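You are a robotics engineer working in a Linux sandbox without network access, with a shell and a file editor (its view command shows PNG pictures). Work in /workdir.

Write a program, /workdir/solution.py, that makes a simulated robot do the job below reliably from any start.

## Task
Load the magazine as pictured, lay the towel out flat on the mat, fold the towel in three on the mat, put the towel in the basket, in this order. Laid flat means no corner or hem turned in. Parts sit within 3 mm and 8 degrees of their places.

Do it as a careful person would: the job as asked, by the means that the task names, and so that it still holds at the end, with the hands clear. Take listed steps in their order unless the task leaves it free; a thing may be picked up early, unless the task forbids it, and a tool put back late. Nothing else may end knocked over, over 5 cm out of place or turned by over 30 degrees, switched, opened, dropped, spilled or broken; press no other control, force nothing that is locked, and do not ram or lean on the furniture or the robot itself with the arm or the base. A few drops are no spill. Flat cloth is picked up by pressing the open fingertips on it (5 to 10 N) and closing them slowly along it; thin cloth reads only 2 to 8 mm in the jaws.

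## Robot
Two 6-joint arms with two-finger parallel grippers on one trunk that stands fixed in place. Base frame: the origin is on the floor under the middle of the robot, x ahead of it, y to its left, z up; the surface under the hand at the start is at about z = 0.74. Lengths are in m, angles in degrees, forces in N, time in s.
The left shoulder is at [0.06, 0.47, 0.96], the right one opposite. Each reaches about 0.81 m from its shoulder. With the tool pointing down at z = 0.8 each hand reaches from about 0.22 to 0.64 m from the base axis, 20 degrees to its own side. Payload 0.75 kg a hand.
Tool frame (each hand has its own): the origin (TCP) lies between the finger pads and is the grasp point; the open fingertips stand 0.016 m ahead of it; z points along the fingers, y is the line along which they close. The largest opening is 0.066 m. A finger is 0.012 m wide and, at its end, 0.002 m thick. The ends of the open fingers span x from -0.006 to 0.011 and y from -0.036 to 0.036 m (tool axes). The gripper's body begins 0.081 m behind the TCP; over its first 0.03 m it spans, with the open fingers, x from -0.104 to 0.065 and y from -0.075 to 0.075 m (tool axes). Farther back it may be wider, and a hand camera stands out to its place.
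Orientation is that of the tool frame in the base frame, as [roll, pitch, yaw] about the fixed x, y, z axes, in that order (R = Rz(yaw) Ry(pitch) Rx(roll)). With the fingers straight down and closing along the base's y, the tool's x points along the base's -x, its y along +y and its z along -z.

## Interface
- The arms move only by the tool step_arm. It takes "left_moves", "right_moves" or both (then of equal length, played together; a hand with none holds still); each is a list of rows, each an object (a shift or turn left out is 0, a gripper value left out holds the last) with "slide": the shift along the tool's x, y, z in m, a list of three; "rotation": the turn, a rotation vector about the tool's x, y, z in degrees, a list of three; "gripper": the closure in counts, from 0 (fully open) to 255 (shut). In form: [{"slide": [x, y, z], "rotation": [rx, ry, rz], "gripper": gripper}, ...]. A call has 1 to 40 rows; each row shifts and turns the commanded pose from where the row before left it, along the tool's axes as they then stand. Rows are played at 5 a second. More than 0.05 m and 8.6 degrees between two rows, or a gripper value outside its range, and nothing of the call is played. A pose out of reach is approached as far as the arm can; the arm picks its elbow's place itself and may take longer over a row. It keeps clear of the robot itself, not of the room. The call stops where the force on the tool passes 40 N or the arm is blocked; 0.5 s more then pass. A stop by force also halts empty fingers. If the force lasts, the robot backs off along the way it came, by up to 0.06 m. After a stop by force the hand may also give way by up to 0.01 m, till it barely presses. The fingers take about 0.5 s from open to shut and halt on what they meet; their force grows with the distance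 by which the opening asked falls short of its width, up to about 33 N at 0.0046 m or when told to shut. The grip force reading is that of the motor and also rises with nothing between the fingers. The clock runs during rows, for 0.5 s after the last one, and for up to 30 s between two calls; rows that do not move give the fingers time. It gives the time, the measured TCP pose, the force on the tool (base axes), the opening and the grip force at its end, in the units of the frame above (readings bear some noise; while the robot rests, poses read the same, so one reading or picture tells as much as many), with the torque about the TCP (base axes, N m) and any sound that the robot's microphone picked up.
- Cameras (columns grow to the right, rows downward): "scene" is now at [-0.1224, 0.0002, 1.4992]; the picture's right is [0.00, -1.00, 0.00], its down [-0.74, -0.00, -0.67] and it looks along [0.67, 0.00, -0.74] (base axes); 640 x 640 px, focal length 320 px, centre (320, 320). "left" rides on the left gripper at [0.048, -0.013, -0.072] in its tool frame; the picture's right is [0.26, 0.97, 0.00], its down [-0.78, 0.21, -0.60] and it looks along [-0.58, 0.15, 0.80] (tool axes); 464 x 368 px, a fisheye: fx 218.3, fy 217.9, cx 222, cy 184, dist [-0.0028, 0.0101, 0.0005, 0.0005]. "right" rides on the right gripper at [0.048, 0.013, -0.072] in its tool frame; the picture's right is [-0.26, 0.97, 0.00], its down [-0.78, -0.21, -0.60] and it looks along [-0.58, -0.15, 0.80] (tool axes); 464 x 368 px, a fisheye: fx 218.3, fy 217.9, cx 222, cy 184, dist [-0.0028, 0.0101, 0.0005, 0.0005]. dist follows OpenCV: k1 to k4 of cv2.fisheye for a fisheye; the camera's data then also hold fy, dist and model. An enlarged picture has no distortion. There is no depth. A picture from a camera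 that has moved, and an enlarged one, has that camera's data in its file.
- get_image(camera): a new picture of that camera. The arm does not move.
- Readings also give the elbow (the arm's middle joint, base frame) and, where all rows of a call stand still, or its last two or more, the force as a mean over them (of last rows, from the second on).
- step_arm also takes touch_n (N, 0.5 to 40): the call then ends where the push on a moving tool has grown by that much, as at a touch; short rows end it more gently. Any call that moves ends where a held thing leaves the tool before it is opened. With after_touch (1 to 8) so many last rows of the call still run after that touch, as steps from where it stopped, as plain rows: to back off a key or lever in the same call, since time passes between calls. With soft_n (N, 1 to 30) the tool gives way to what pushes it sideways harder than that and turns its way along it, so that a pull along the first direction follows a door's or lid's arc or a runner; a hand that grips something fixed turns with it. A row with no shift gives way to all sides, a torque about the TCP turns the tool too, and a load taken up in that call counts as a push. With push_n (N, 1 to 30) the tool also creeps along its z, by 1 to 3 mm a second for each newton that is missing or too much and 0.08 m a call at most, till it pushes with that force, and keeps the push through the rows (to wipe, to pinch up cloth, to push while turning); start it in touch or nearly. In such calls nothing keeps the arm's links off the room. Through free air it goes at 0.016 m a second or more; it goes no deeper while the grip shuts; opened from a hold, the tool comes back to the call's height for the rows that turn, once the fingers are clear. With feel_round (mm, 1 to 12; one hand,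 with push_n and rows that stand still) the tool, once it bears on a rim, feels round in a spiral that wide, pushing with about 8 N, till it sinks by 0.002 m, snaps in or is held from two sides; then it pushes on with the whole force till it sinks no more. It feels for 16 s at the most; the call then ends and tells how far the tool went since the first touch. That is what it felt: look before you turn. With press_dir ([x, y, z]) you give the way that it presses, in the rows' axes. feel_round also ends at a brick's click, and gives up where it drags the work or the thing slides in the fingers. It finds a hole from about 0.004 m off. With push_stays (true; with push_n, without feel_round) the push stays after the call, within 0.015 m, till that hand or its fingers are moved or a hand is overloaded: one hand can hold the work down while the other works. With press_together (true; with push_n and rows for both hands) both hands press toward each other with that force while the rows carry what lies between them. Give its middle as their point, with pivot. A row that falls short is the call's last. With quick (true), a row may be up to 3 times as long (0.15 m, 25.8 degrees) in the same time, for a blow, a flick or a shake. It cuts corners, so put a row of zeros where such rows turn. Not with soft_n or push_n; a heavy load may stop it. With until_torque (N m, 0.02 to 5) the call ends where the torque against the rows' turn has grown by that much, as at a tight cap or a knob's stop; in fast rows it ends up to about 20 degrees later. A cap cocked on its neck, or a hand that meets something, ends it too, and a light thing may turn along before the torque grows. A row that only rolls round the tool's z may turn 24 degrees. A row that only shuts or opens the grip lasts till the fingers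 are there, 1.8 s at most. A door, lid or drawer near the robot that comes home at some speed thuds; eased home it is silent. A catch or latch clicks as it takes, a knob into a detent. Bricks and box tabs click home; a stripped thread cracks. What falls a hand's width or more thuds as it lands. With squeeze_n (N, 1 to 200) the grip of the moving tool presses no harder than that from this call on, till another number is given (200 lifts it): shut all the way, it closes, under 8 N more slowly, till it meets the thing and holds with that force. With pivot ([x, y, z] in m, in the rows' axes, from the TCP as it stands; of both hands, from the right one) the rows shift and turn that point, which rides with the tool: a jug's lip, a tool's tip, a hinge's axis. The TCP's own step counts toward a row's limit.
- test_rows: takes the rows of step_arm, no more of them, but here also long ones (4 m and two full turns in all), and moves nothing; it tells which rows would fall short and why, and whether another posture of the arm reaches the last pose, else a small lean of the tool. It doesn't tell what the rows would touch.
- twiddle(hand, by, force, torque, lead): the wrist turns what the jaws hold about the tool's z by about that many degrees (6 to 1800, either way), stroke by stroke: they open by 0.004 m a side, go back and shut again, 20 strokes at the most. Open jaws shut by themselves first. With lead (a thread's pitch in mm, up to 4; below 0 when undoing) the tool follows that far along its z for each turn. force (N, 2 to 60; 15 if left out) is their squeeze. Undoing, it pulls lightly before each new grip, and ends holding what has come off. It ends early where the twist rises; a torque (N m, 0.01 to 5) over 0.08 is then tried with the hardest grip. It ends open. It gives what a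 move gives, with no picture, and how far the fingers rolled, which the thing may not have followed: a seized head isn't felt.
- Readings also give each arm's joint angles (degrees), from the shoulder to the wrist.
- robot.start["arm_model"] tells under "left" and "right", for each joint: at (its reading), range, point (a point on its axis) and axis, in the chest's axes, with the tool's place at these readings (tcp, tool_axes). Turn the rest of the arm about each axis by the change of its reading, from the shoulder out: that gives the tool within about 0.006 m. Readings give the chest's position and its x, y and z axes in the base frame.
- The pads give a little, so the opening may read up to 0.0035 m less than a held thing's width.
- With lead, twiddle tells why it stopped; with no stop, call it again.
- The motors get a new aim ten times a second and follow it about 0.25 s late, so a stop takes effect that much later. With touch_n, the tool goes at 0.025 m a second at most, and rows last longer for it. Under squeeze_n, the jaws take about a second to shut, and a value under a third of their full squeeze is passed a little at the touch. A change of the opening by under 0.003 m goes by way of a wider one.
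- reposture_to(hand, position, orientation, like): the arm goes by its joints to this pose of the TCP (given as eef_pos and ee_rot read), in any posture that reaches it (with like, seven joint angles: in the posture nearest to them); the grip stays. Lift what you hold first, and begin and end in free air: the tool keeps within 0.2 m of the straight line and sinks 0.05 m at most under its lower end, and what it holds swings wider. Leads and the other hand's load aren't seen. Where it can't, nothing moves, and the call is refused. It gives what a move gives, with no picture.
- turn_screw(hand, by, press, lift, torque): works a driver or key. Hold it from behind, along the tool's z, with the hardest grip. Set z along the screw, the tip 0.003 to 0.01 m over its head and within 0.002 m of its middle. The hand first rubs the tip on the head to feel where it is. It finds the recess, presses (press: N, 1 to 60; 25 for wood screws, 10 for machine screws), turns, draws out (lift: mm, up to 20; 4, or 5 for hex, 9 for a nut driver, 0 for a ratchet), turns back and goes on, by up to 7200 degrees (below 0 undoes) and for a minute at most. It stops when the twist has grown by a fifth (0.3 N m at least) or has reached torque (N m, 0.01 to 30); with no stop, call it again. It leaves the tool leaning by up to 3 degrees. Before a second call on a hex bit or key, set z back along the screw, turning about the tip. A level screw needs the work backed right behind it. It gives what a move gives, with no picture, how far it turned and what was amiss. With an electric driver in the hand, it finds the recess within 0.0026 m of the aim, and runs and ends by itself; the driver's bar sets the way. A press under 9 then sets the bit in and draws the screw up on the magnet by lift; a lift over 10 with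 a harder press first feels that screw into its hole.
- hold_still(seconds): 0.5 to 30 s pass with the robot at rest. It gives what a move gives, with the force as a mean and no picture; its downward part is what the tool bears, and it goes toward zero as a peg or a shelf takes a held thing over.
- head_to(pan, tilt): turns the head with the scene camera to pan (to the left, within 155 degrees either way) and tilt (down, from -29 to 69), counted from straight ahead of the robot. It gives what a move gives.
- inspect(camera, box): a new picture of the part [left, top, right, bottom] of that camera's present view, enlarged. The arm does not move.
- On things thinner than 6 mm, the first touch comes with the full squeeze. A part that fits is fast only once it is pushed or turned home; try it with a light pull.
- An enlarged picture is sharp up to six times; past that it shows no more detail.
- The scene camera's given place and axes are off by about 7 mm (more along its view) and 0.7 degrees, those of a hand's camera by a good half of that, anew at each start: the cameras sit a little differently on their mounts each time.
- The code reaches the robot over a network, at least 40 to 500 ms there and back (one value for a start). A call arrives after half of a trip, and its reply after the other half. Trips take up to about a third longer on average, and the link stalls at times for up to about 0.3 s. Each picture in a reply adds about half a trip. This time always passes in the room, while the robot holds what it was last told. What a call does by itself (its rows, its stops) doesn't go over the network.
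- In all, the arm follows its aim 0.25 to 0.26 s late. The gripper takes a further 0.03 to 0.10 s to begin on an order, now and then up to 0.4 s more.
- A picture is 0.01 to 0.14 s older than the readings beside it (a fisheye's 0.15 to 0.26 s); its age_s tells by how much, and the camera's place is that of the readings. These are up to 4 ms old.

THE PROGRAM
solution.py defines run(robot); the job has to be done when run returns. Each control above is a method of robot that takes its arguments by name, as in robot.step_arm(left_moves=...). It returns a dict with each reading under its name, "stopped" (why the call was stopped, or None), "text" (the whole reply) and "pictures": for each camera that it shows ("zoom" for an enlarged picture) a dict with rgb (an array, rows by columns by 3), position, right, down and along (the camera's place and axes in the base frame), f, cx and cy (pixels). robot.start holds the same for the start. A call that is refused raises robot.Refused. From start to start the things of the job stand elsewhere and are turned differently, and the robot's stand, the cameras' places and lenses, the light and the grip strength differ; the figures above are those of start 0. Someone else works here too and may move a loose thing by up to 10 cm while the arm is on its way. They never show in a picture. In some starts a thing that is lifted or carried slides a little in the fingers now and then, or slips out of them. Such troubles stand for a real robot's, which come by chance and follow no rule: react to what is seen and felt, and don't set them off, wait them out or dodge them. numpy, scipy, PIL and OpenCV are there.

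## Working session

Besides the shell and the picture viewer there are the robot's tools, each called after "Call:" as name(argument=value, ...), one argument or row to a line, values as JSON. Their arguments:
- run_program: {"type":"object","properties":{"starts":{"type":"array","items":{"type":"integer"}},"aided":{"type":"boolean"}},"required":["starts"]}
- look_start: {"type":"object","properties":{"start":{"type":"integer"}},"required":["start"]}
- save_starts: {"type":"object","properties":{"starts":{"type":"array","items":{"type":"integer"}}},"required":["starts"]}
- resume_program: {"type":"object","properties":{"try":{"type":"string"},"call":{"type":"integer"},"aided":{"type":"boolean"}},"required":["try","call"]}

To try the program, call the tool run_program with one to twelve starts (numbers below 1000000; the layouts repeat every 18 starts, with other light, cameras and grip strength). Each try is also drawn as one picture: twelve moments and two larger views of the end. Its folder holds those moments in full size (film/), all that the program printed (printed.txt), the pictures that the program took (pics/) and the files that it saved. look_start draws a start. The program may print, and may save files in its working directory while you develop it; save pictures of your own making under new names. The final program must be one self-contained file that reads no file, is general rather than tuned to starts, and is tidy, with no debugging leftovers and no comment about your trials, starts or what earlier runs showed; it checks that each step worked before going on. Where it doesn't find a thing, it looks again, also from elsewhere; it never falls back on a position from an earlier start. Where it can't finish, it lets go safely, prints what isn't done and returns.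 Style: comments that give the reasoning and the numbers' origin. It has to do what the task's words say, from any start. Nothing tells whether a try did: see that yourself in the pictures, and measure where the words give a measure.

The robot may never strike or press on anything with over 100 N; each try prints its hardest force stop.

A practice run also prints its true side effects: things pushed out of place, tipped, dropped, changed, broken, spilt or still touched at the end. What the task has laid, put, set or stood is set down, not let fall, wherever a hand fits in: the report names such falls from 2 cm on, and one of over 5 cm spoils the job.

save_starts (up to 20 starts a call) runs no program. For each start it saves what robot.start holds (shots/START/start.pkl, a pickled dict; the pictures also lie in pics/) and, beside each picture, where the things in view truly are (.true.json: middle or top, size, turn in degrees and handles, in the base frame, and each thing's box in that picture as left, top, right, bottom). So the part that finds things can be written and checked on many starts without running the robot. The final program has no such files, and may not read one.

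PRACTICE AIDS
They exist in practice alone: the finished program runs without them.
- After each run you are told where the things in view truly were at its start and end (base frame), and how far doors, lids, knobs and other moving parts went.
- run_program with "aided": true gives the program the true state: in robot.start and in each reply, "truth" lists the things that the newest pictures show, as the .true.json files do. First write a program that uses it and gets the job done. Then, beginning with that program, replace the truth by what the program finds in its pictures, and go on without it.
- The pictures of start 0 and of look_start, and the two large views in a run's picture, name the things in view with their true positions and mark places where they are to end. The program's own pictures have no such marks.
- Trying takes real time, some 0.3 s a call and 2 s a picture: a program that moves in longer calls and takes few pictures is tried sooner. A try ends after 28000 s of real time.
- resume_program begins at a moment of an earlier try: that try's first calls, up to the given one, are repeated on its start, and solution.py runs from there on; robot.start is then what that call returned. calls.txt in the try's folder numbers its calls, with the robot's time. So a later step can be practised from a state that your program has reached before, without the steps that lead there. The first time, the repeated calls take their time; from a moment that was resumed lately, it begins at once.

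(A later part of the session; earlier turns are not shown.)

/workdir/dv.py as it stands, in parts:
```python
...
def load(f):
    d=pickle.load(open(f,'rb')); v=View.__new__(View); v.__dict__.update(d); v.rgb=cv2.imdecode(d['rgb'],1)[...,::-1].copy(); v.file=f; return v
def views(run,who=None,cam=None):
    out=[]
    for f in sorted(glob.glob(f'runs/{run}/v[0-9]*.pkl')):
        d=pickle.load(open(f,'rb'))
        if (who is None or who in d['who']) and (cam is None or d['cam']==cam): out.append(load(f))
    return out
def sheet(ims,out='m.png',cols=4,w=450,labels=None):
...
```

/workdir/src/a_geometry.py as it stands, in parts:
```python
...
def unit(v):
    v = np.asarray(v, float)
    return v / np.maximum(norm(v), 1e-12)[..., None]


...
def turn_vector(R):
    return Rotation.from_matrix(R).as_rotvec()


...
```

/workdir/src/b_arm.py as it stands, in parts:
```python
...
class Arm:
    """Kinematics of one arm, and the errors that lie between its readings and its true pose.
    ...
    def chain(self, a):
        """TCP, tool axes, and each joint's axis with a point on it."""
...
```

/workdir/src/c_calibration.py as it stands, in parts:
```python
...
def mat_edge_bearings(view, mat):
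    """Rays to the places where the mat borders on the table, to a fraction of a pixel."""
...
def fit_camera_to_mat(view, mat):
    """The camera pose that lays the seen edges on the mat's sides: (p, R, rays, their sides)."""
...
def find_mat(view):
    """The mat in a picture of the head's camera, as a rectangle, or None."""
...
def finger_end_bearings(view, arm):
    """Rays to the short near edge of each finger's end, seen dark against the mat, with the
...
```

Call:
run_program(
  starts=[0,5,12],
  aided=true,
)

```text
start 0: the program crashed; ended at 141 s after 65 calls; force stops 0; side effects: mg towel is still touched; picture: runs/008_start0/film.png
truly, at the start (base frame, m): plain weld tip middle [0.448, 0.213, 0.751], turned 18.0 degrees; plain weld tip middle [0.493, 0.367, 0.751], turned -99.0 degrees; plain weld tip middle [0.407, 0.33, 0.751], turned 72.0 degrees; plain weld tip middle [0.455, 0.5, 0.751], turned 86.0 degrees; plain weld tip middle [0.417, 0.292, 0.751], turned 19.0 degrees; coated weld tip middle [0.507, 0.185, 0.751], turned -117.0 degrees; coated weld tip middle [0.344, 0.35, 0.751], turned -109.0 degrees; coated weld tip middle [0.396, 0.485, 0.751], turned -16.0 degrees; coated weld tip middle [0.432, 0.372, 0.751], turned 55.0 degrees; coated weld tip middle [0.478, 0.319, 0.751], turned 169.0 degrees; magazine cover middle [0.62, 0.415, 0.75], turned 9.0 degrees; towel middle [0.464, -0.33, 0.759], its own corners [[0.489, -0.303, 0.741], [0.511, -0.411, 0.741], [0.496, -0.441, 0.748], [0.361, -0.245, 0.741]], 35% lying open; mat top [0.52, -0.025, 0.744], turned -90.0 degrees; basket top [0.672, -0.422, 0.744], turned -93.0 degrees
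truly, at the end (base frame, m): plain weld tip middle [0.448, 0.213, 0.751], turned 18.0 degrees; plain weld tip middle [0.493, 0.367, 0.751], turned -99.0 degrees; plain weld tip middle [0.407, 0.33, 0.751], turned 72.0 degrees; plain weld tip middle [0.455, 0.5, 0.751], turned 86.0 degrees; plain weld tip middle [0.417, 0.292, 0.751], turned 19.0 degrees; coated weld tip middle [0.507, 0.185, 0.751], turned -117.0 degrees; coated weld tip middle [0.344, 0.35, 0.751], turned -109.0 degrees; coated weld tip middle [0.396, 0.485, 0.751], turned -16.0 degrees; coated weld tip middle [0.432, 0.372, 0.751], turned 55.0 degrees; coated weld tip middle [0.478, 0.319, 0.751], turned 169.0 degrees; magazine cover middle [0.62, 0.415, 0.75], turned 9.0 degrees; towel middle [0.359, -0.15, 1.151], its own corners [[0.332, -0.13, 1.029], [0.392, -0.174, 1.126], [0.385, -0.135, 1.088], [0.302, -0.155, 1.081]], 19% lying open; mat top [0.52, -0.025, 0.744], turned -90.0 degrees; basket top [0.672, -0.422, 0.744], turned -93.0 degrees
 [-0.0083  0.0025  0.0058]
[ -3.08  -2.31   2.66   4.4   -2.31 -23.45] [-7.4 19.5  3.6] [ 3.   2.  17.1] [  0.68 -10.59  17.62]
[-0.86 -0.24  0.27  2.05 -2.63 -2.3 ] [-10.5   2.3   2.2] [-2.6 -4.6 -7. ] [ 0.33 -0.21  0.28]
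  [98]  left [0.5443 0.207  0.844 ] err [-0.9 -0.7 -6. ] [ 0.2  0.8 -0.3] F [ 8.1 -4.4  3.2] w 0.0499
  [108]  left [0.4674 0.2466 0.8503] err [-2.6 -1.2  0.3] [-0.1  0.2 -0.2] F [2.  0.9 4.8] w 0.0499
  [123]  right [ 0.4633 -0.327   0.749 ] err [-0.9  0.2  1. ] [-0.3 -0.   0.1] F [1.8 0.2 6.4] w 0.06
  [131]  right [ 0.4625 -0.3264  0.7474] err [-1.7  0.9 -0.6] [-0.2 -0.   0.2] F [-4.7 -1.9  8.2] w 0.0086
  [135]  right [ 0.465  -0.3266  0.9486] err [ 0.9  0.6 -1.4] [-0.1 -0.2  0.2] F [ 1.   0.2 -6.6] w 0.0079
  [140]  right [ 0.3576 -0.1496  1.1986] err [-2.4  0.4 -1.4] [ 0.   0.3 -0.2] F [ -7.1  -8.9 -11.4] w 0.0074
[{'name': 'towel', 'centre': [0.359, -0.15, 1.151], 'corners': [[0.436, -0.155, 1.142], [0.375, -0.076, 1.097], [0.289, -0.188, 1.108], [0.361, -0.229, 1.128]], 'top_z': 1.219, 'own_corners': [[0.331, -0.13, 1.029], [0.392, -0.174, 1.126], [0.385, -0.135, 1.088], [0.3, -0.155, 1.081]], 'lies_open': 0.19}]
wall 135
Traceback (most recent call last):
  File "solution.py", line 744, in run
    try: main(robot)
         ~~~~^^^^^^^
  File "solution.py", line 772, in main
    rig.go(Rr,H,pointing(yaw,lean),speed=0.12,rest=5); show(rig,Rr); rig.look_at([H+[0,0.2,0.03],H-[0,0.2,0.45]])
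    ~~~~~~^^^^^^^^^^^^^^^^^^^^^^^^^^^^^^^^^^^^^^^^^^^
  File "solution.py", line 419, in go
    return self.move({arm: [(p, arm.aim()[1] if R is None else R)]}, **options)
           ~~~~~~~~~^^^^^^^^^^^^^^^^^^^^^^^^^^^^^^^^^^^^^^^^^^^^^^^^^^^^^^^^^^^
  File "solution.py", line 406, in move
    sweep = np.abs(self.leg(arm, start, end, 1 if swing else 6, swing)[-1] - start).max()
                   ~~~~~~~~^^^^^^^^^^^^^^^^^^^^^^^^^^^^^^^^^^^^^^^^^^^
  File "solution.py", line 391, in leg
    path.append(arm.solve(p0 + share * (end[0] - p0), R0 @ turn(share * spin), path[-1]))
                ~~~~~~~~~^^^^^^^^^^^^^^^^^^^^^^^^^^^^^^^^^^^^^^^^^^^^^^^^^^^^^^^^^^^^^^^
  File "solution.py", line 297, in solve
    raise OutOfReach("a joint of the %s arm is at its end" % self.name)
<run_path>.OutOfReach: a joint of the right arm is at its end

start 5: the program crashed; ended at 70 s after 40 calls; force stops 0; side effects: none; picture: runs/008_start5/film.png
truly, at the start (base frame, m): plain weld tip middle [0.389, 0.132, 0.751], turned -145.0 degrees; plain weld tip middle [0.304, 0.164, 0.751], turned 139.0 degrees; plain weld tip middle [0.282, 0.103, 0.751], turned 98.0 degrees; plain weld tip middle [0.272, 0.254, 0.751], turned -67.0 degrees; plain weld tip middle [0.345, 0.191, 0.751], turned 173.0 degrees; coated weld tip middle [0.348, 0.143, 0.751], turned -19.0 degrees; coated weld tip middle [0.336, 0.352, 0.751], turned 48.0 degrees; coated weld tip middle [0.281, 0.217, 0.751], turned 81.0 degrees; coated weld tip middle [0.283, 0.3, 0.751], turned -116.0 degrees; coated weld tip middle [0.33, 0.309, 0.751], turned 51.0 degrees; magazine cover middle [0.489, 0.378, 0.75], turned -173.0 degrees; towel middle [0.385, -0.507, 0.76], its own corners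 [[0.385, -0.482, 0.741], [0.403, -0.596, 0.741], [0.406, -0.61, 0.743], [0.316, -0.433, 0.745]], 29% lying open; mat top [0.42, -0.125, 0.744], turned -90.0 degrees; basket top [0.564, -0.529, 0.744], turned -85.0 degrees
truly, at the end (base frame, m): plain weld tip middle [0.389, 0.132, 0.751], turned -145.0 degrees; plain weld tip middle [0.304, 0.164, 0.751], turned 139.0 degrees; plain weld tip middle [0.282, 0.103, 0.751], turned 98.0 degrees; plain weld tip middle [0.272, 0.254, 0.751], turned -67.0 degrees; plain weld tip middle [0.345, 0.191, 0.751], turned 173.0 degrees; coated weld tip middle [0.348, 0.143, 0.751], turned -19.0 degrees; coated weld tip middle [0.336, 0.352, 0.751], turned 48.0 degrees; coated weld tip middle [0.281, 0.217, 0.751], turned 81.0 degrees; coated weld tip middle [0.283, 0.3, 0.751], turned -116.0 degrees; coated weld tip middle [0.33, 0.309, 0.751], turned 51.0 degrees; magazine cover middle [0.489, 0.378, 0.75], turned -173.0 degrees; towel middle [0.385, -0.507, 0.76], its own corners [[0.385, -0.482, 0.741], [0.403, -0.596, 0.741], [0.406, -0.61, 0.743], [0.316, -0.433, 0.745]], 29% lying open; mat top [0.42, -0.125, 0.744], turned -90.0 degrees; basket top [0.564, -0.529, 0.744], turned -85.0 degrees; basket middle [0.564, -0.529, 0.76], turned -85.0 degrees
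wall 64
Traceback (most recent call last):
  File "solution.py", line 744, in run
    try: main(robot)
         ~~~~^^^^^^^
  File "solution.py", line 748, in main
    rig=Rig(robot); mat=calibrate(rig); dump_state(rig,mat)
                        ~~~~~~~~~^^^^^
  File "solution.py", line 699, in calibrate
    calibrate_arm(rig, arm, mat)
    ~~~~~~~~~~~~~^^^^^^^^^^^^^^^
  File "solution.py", line 685, in calibrate_arm
    raise Trouble("the %s arm could not be calibrated" % arm.name)
<run_path>.Trouble: the right arm could not be calibrated

start 12: the program crashed; ended at 40 s after 29 calls; force stops 0; side effects: none; picture: runs/008_start12/film.png
truly, at the start (base frame, m): plain weld tip middle [0.592, 0.374, 0.751], turned -171.0 degrees; plain weld tip middle [0.618, 0.328, 0.751], turned 44.0 degrees; plain weld tip middle [0.461, 0.468, 0.751], turned 170.0 degrees; plain weld tip middle [0.562, 0.465, 0.751], turned 171.0 degrees; plain weld tip middle [0.515, 0.436, 0.751], turned 6.0 degrees; coated weld tip middle [0.436, 0.27, 0.751], turned 121.0 degrees; coated weld tip middle [0.478, 0.231, 0.751], turned -17.0 degrees; coated weld tip middle [0.412, 0.15, 0.751], turned -105.0 degrees; coated weld tip middle [0.428, 0.228, 0.751], turned -52.0 degrees; coated weld tip middle [0.45, 0.352, 0.751], turned -47.0 degrees; magazine cover middle [0.699, 0.447, 0.75], turned -59.0 degrees; towel middle [0.484, -0.377, 0.758], its own corners [[0.477, -0.354, 0.741], [0.525, -0.459, 0.741], [0.521, -0.489, 0.747], [0.403, -0.283, 0.741]], 32% lying open; mat top [0.57, -0.075, 0.744], turned -90.0 degrees; basket top [0.686, -0.462, 0.744], turned -89.0 degrees
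truly, at the end (base frame, m): plain weld tip middle [0.592, 0.374, 0.751], turned -171.0 degrees; plain weld tip middle [0.618, 0.328, 0.751], turned 44.0 degrees; plain weld tip middle [0.461, 0.468, 0.751], turned 170.0 degrees; plain weld tip middle [0.562, 0.465, 0.751], turned 171.0 degrees; plain weld tip middle [0.515, 0.436, 0.751], turned 6.0 degrees; coated weld tip middle [0.436, 0.27, 0.751], turned 121.0 degrees; coated weld tip middle [0.478, 0.231, 0.751], turned -17.0 degrees; coated weld tip middle [0.412, 0.15, 0.751], turned -105.0 degrees; coated weld tip middle [0.428, 0.228, 0.751], turned -52.0 degrees; coated weld tip middle [0.45, 0.352, 0.751], turned -47.0 degrees; magazine cover middle [0.699, 0.447, 0.75], turned -59.0 degrees; towel middle [0.484, -0.377, 0.758], its own corners [[0.477, -0.354, 0.741], [0.525, -0.459, 0.741], [0.521, -0.489, 0.747], [0.403, -0.283, 0.741]], 32% lying open; mat top [0.57, -0.075, 0.744], turned -90.0 degrees; basket top [0.686, -0.462, 0.744], turned -89.0 degrees
wall 44
Traceback (most recent call last):
  File "solution.py", line 744, in run
    try: main(robot)
         ~~~~^^^^^^^
  File "solution.py", line 748, in main
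    rig=Rig(robot); mat=calibrate(rig); dump_state(rig,mat)
                        ~~~~~~~~~^^^^^
  File "solution.py", line 699, in calibrate
    calibrate_arm(rig, arm, mat)
    ~~~~~~~~~~~~~^^^^^^^^^^^^^^^
  File "solution.py", line 685, in calibrate_arm
    raise Trouble("the %s arm could not be calibrated" % arm.name)
<run_path>.Trouble: the left arm could not be calibrated
```

```bash
cd /workdir && cat > t5.py <<'E'
from dv import *
import sys
V=views('008_start0'); print(len(V))
for v in V: print(v.file[-8:],v.cam,v.who[-3:],v.t)
sheet(V[:24],cols=6,w=320)
sheet(V[24:],'m1.png',cols=4,w=450)
E
python3 t5.py
```

```text
33
v001.pkl scene ['calibrate', 'calibrate_head', 'look'] 7.7
v002.pkl scene ['look_over', 'look_at', 'enlarge'] 7.7
v003.pkl scene ['calibrate', 'calibrate_head', 'look'] 7.7
v004.pkl left ['calibrate_arm', 'sight', 'look'] 15.6
v005.pkl left ['calibrate', 'calibrate_arm', 'enlarge'] 15.6
v006.pkl left ['calibrate_arm', 'sight', 'look'] 19.4
v007.pkl left ['calibrate', 'calibrate_arm', 'enlarge'] 19.4
v008.pkl left ['calibrate_arm', 'sight', 'look'] 24.9
v009.pkl left ['calibrate_arm', 'sight', 'look'] 28.1
v010.pkl left ['calibrate_arm', 'sight', 'look'] 34.3
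v011.pkl left ['calibrate_arm', 'sight', 'look'] 38.8
v012.pkl left ['calibrate_arm', 'sight', 'look'] 42.7
v013.pkl right ['calibrate_arm', 'sight', 'look'] 53.9
v014.pkl right ['calibrate', 'calibrate_arm', 'enlarge'] 53.9
v015.pkl right ['calibrate_arm', 'sight', 'look'] 57.6
v016.pkl right ['calibrate', 'calibrate_arm', 'enlarge'] 57.6
v017.pkl right ['calibrate_arm', 'sight', 'look'] 63.4
v018.pkl right ['calibrate_arm', 'sight', 'look'] 66.6
v019.pkl right ['calibrate_arm', 'sight', 'look'] 73.1
v020.pkl right ['calibrate_arm', 'sight', 'look'] 77.8
v021.pkl right ['calibrate_arm', 'sight', 'look'] 81.6
v022.pkl scene ['look_over', 'look_at', 'enlarge'] 87.8
v023.pkl scene ['look_over', 'look_at', 'enlarge'] 87.8
v024.pkl left ['run', 'main', 'look'] 97.5
v025.pkl left ['run', 'main', 'enlarge'] 97.5
v026.pkl scene ['main', 'look_at', 'enlarge'] 97.5
v027.pkl left ['run', 'main', 'look'] 108.2
v028.pkl left ['run', 'main', 'enlarge'] 108.2
v029.pkl scene ['main', 'look_at', 'enlarge'] 108.2
v030.pkl right ['run', 'main', 'look'] 119.0
v031.pkl right ['run', 'main', 'look'] 130.7
v032.pkl scene ['look_over', 'look_at', 'enlarge'] 134.7
v033.pkl scene ['main', 'look_at', 'enlarge'] 140.2
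```

View /workdir/m.png

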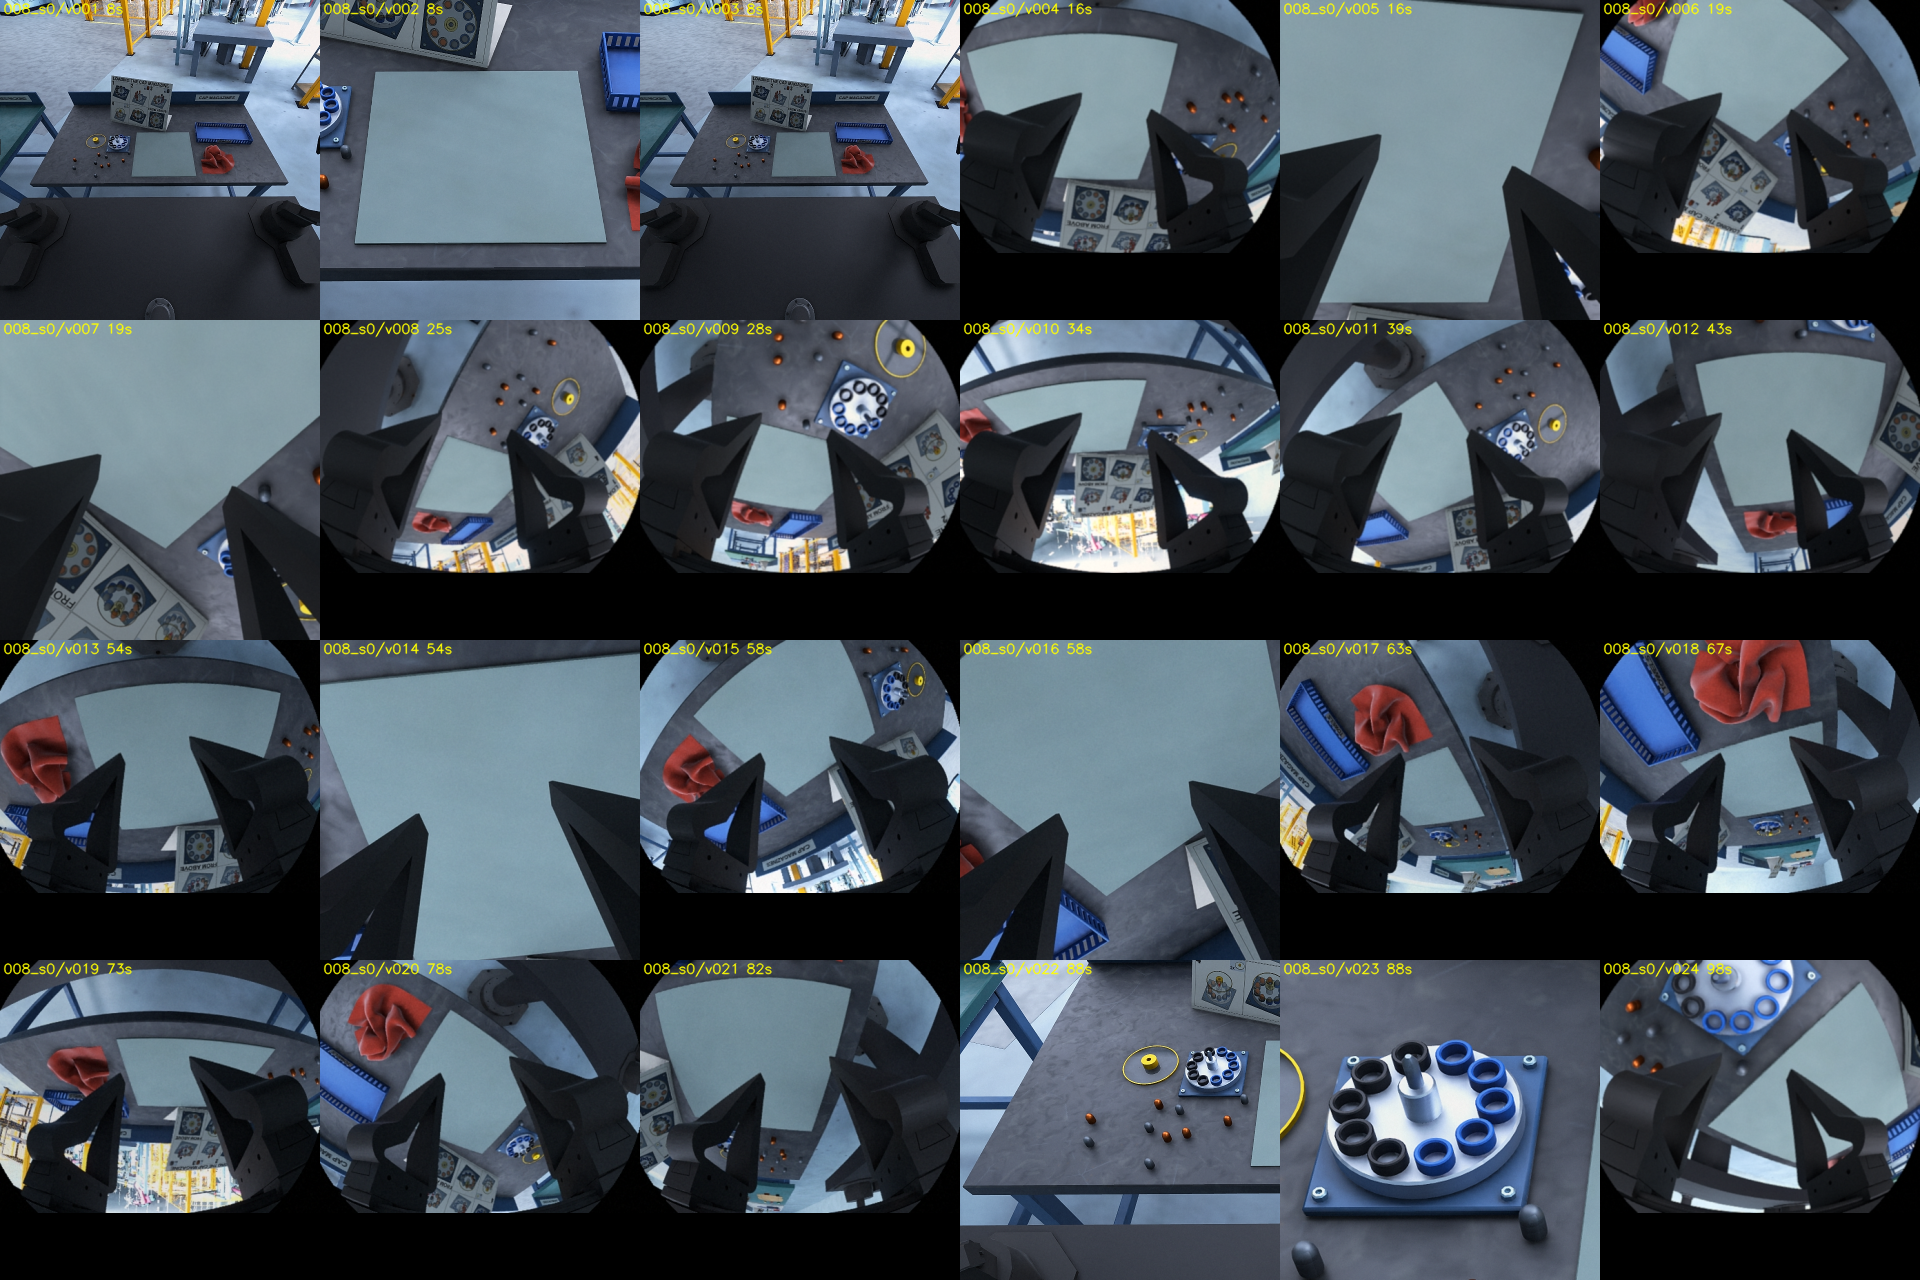

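View /workdir/m1.png

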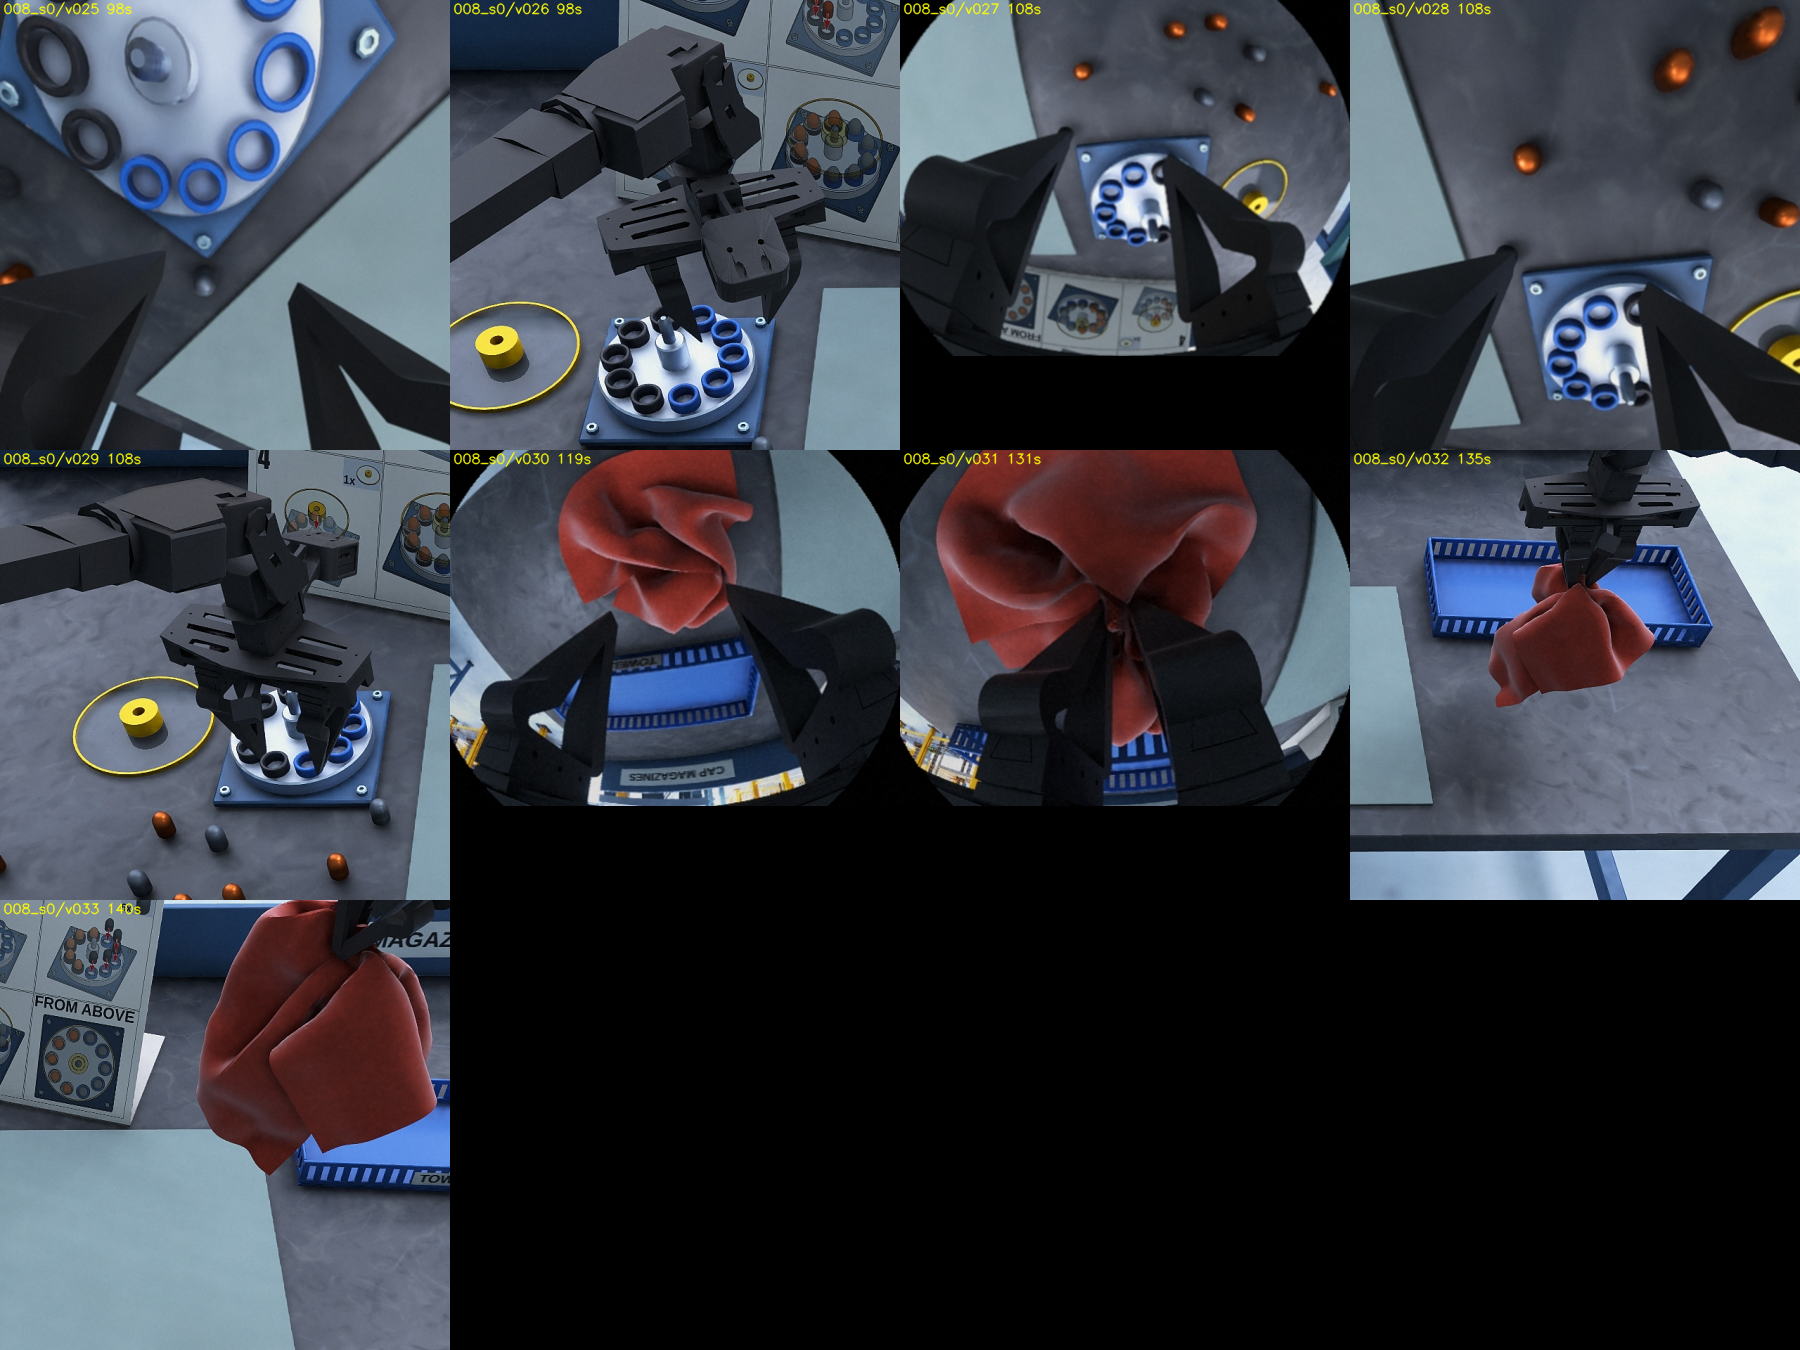

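```bash
cd /workdir && cat > t5.py <<'E'
from dv import *
import sys
def armfor(run,name):
    s=int(run.split('start')[1]); st=pickle.load(open(f'shots/{s}/start.pkl','rb')); return Arm(name,st)
for run in ('008_start0','008_start5','008_start12'):
    V=views(run); mat=find_mat(V[0]); print(run,mat.centre,mat.yaw)
    T=[]
    for v in V:
        if 'calibrate_arm' not in v.who: continue
        arm=armfor(run,v.cam); arm.joints=v.raw[2]; arm.tcp=arm.chain(arm.joints)[:2]; arm.opening=v.open[v.cam]
        if v.who[-1]=='look':
            f=fit_camera_to_mat(v,mat)
            if f is None: print(v.file[-8:],None,len(mat_edge_bearings(v,mat))); continue
            print(v.file[-8:],v.cam,((f[0]-v.p)*1e3).round(1),np.degrees(turn_vector(f[1]@v.R.T)).round(1),np.bincount(f[3],minlength=4))
        else:
            e=finger_end_bearings(v,arm)
            print('   ',v.file[-8:],[((unit(b)-a)*218).round(1) for a,b in e])
E
python3 t5.py
```

```text
008_start0 [ 0.5202 -0.0222  0.744 ] -0.02065277099609375
v004.pkl left [-7.3  0.5  1.5] [ 2.7 -2.7 -1.1] [ 37  27 102  46]
    v005.pkl [array([-2.8, -5.7, -2. ]), array([-18.6,  34.1,  14. ])]
v006.pkl left [-5.4 -5.   1.8] [ 3.  -2.3  0.2] [31 42 33 40]
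    v007.pkl [array([-3.7, -4.8, -2. ]), array([-33.3,  27.8,  18.2])]
v008.pkl left [-3.4  7.7  5.5] [ 2.7 -2.8 -0.9] [12 29 34 27]
v009.pkl left [ 0.1  5.8 -1. ] [ 2.9 -1.  -1.3] [ 9 27  0 31]
v010.pkl left [-6.7 -2.1  2.6] [ 1.1 -3.5 -1.6] [25 15 78 33]
v011.pkl left [-4.6  0.   6.8] [ 3.5 -2.2  0.4] [30 15 23 24]
v012.pkl left [-0.8  5.1  8. ] [ 2.9 -2.4 -0.9] [53 28 54 90]
v013.pkl right [-12.7   1.5   5.6] [3.2 0.  0.3] [39 34 92 31]
    v014.pkl [array([ -8.4, -11.9,  -3.5]), array([ -2.4, -13.7,  -2.7])]
v015.pkl right [-14.1   4.8   7.5] [ 3.1 -0.4  0.9] [29 35 46 46]
    v016.pkl [array([ -9.1, -12.1,  -3.7]), array([ -3.9, -13.9,  -2.4])]
v017.pkl right [-8.8 -3.   1.7] [ 2.6 -0.5  0.9] [ 5 20 32 33]
v018.pkl right [-3.3 -6.6  2.8] [ 2.  -2.  -0.1] [11 67 10 33]
v019.pkl right [-19.3   0.8  -0.1] [2.  2.  1.2] [30 32 76 11]
v020.pkl right [-7.5 -1.8  6.3] [ 3.1 -0.3  1. ] [20 43 31 23]
v021.pkl right [-1.  -3.7  3.5] [ 2.7 -0.7  0.5] [59 94 58 23]
008_start5 [ 0.4101 -0.1251  0.744 ] -0.01568603515625
v004.pkl left [-9.3  0.7 -4. ] [ 1.6 -1.  -0.8] [ 43  28 102  46]
    v005.pkl [array([-1.3, -2.6, -1. ]), array([-27.4,  31. ,  16.2])]
v006.pkl left [-7.9 -0.9 -5. ] [ 1.7 -1.1 -0.3] [26 44 36 44]
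    v007.pkl [array([-1.6, -4.7, -1.6]), array([-31.7,  29. ,  17.6])]
v008.pkl left [ 1.6  3.1 -3.8] [ 1.3 -0.1 -1.1] [20 31  0 36]
v009.pkl left [-4.8  0.2 -4.8] [ 1.3  0.3 -1.4] [ 9 40  0 34]
v010.pkl left [-6.1  0.3 -2.2] [ 1.3 -1.6 -0.4] [28 22 91 52]
v011.pkl left [-9.2  0.7 -2.1] [ 1.6 -0.5 -0.6] [30 20 18 23]
v012.pkl left [-8.   0.6 -1.8] [ 1.6 -0.2 -0.8] [55 23 53 94]
v013.pkl right [-13.2   3.4   6.6] [ 0.2 -0.8  0. ] [42 39 99 19]
    v014.pkl [array([28.7, 24.3, 14.8]), array([ 6.3,  4.6, -0.2])]
v015.pkl right [-13.9   5.2   7.5] [-0.2 -0.8 -0. ] [24 36 41 44]
    v016.pkl [array([24.3,  3.9,  8.8]), array([ 5.6,  3. , -0.5])]
v017.pkl right [-10.1   0.5   6. ] [ 0.5 -0.3  0.3] [18 32  0 30]
v018.pkl right [-8.8 -0.2  0.6] [ 0.8 -0.3  0. ] [ 9 30  0 38]
v019.pkl right [-17.6   1.8   2.9] [ 0.6 -0.8  0.4] [28 49 94 22]
v020.pkl right [-12.1   3.4   7.3] [ 0.3 -0.6 -0.1] [26 25 24 21]
v021.pkl right [-12.7  -0.2   7.3] [ 0.3 -0.2  0. ] [51 91 59 26]
008_start12 [ 0.5697 -0.0767  0.744 ] -0.008514404296875
v004.pkl left [ 3.7  3.  -3.3] [ 1.6  1.8 -0.3] [41 16 97 39]
    v005.pkl []
v006.pkl left [ 4.9  1.7 -4.3] [ 1.8  1.7 -0.2] [15 51 54 39]
    v007.pkl [array([-3.4, -2.6, -1.6]), array([-19.1,  34.5,  14.1])]
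v008.pkl left [21.2  5.8  2.2] [ 0.8  5.3 -0.1] [ 0 15 30 16]
    v009.pkl []
v010.pkl None 88
    v011.pkl []
v012.pkl left [ 8.2  5.2 -4.7] [2.4 0.3 1. ] [17  5 73 28]
    v013.pkl []
v014.pkl left [ 1.   2.7 -1.6] [ 0.9  2.  -0.7] [29 24 32 13]
    v015.pkl [array([17.6, 40. , 20.8]), array([23.2,  4.8, -4.1])]
v016.pkl left [-1.5  3.3 -7.5] [ 1.2  1.8 -0.3] [39  3 63 80]
v017.pkl left [ 2.2  2.7 -1.6] [ 1.6  1.7 -0.2] [34  4 47 38]
```

```bash
cd /workdir && cat > t6.py <<'E'
from dv import *
import json
V=views('008_start12'); sheet(V[1:],cols=6,w=320)
for s in range(18):
    T=json.load(open(glob.glob(f'shots/{s}/pics/*scene.true.json')[0])) if glob.glob(f'shots/{s}/pics/*scene.true.json') else json.load(open(glob.glob(f'shots/{s}/*scene*.true.json')[0]))
    if isinstance(T,dict): T=T.get('things',T)
    d={t['name']:t for t in T}
    g=lambda n,k:np.round(d[n][k][:2],3).tolist() if n in d and k in d[n] else None
    print(s,'mat',g('mat','top'),'towel',g('towel','centre'),'basket',g('basket','top') or g('basket','centre'),'cover',g('magazine cover','centre'))
E
python3 t6.py
```

```text
0 mat [0.52, -0.025] towel [0.464, -0.33] basket [0.672, -0.422] cover [0.62, 0.415]
1 mat [0.42, -0.025] towel [0.36, -0.33] basket [0.679, -0.298] cover [0.528, 0.396]
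2 mat [0.47, -0.175] towel [0.374, -0.55] basket [0.651, -0.55] cover [0.57, 0.309]
3 mat [0.47, -0.075] towel [0.388, -0.435] basket [0.676, -0.469] cover [0.583, 0.434]
4 mat [0.52, 0.025] towel [0.432, -0.29] basket [0.755, -0.368] cover [0.56, 0.587]
5 mat [0.42, -0.125] towel [0.385, -0.507] basket [0.564, -0.529] cover [0.489, 0.378]
6 mat [0.42, -0.125] towel [0.328, -0.431] basket [0.61, -0.516] cover [0.471, 0.324]
7 mat [0.42, -0.025] towel [0.359, -0.375] basket [0.681, -0.318] cover [0.555, 0.456]
8 mat [0.42, -0.125] towel [0.351, -0.501] basket [0.715, -0.447] cover [0.601, 0.309]
9 mat [0.47, -0.025] towel [0.388, -0.425] basket [0.738, -0.393] cover [0.654, 0.415]
10 mat [0.42, -0.025] towel [0.356, -0.396] basket [0.695, -0.384] cover [0.434, 0.442]
11 mat [0.42, -0.025] towel [0.375, -0.376] basket [0.617, -0.42] cover [0.558, 0.476]
12 mat [0.57, -0.075] towel [0.484, -0.377] basket [0.686, -0.462] cover [0.699, 0.447]
13 mat [0.42, -0.125] towel [0.359, -0.432] basket [0.57, -0.549] cover [0.477, 0.321]
14 mat [0.42, -0.125] towel [0.358, -0.502] basket [0.695, -0.384] cover [0.536, 0.406]
15 mat [0.52, -0.025] towel [0.486, -0.307] basket [0.686, -0.422] cover [0.558, 0.552]
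16 mat [0.47, -0.075] towel [0.425, -0.426] basket [0.751, -0.405] cover [0.529, 0.496]
17 mat [0.42, -0.125] towel [0.329, -0.49] basket [0.575, -0.555] cover [0.422, 0.467]
```

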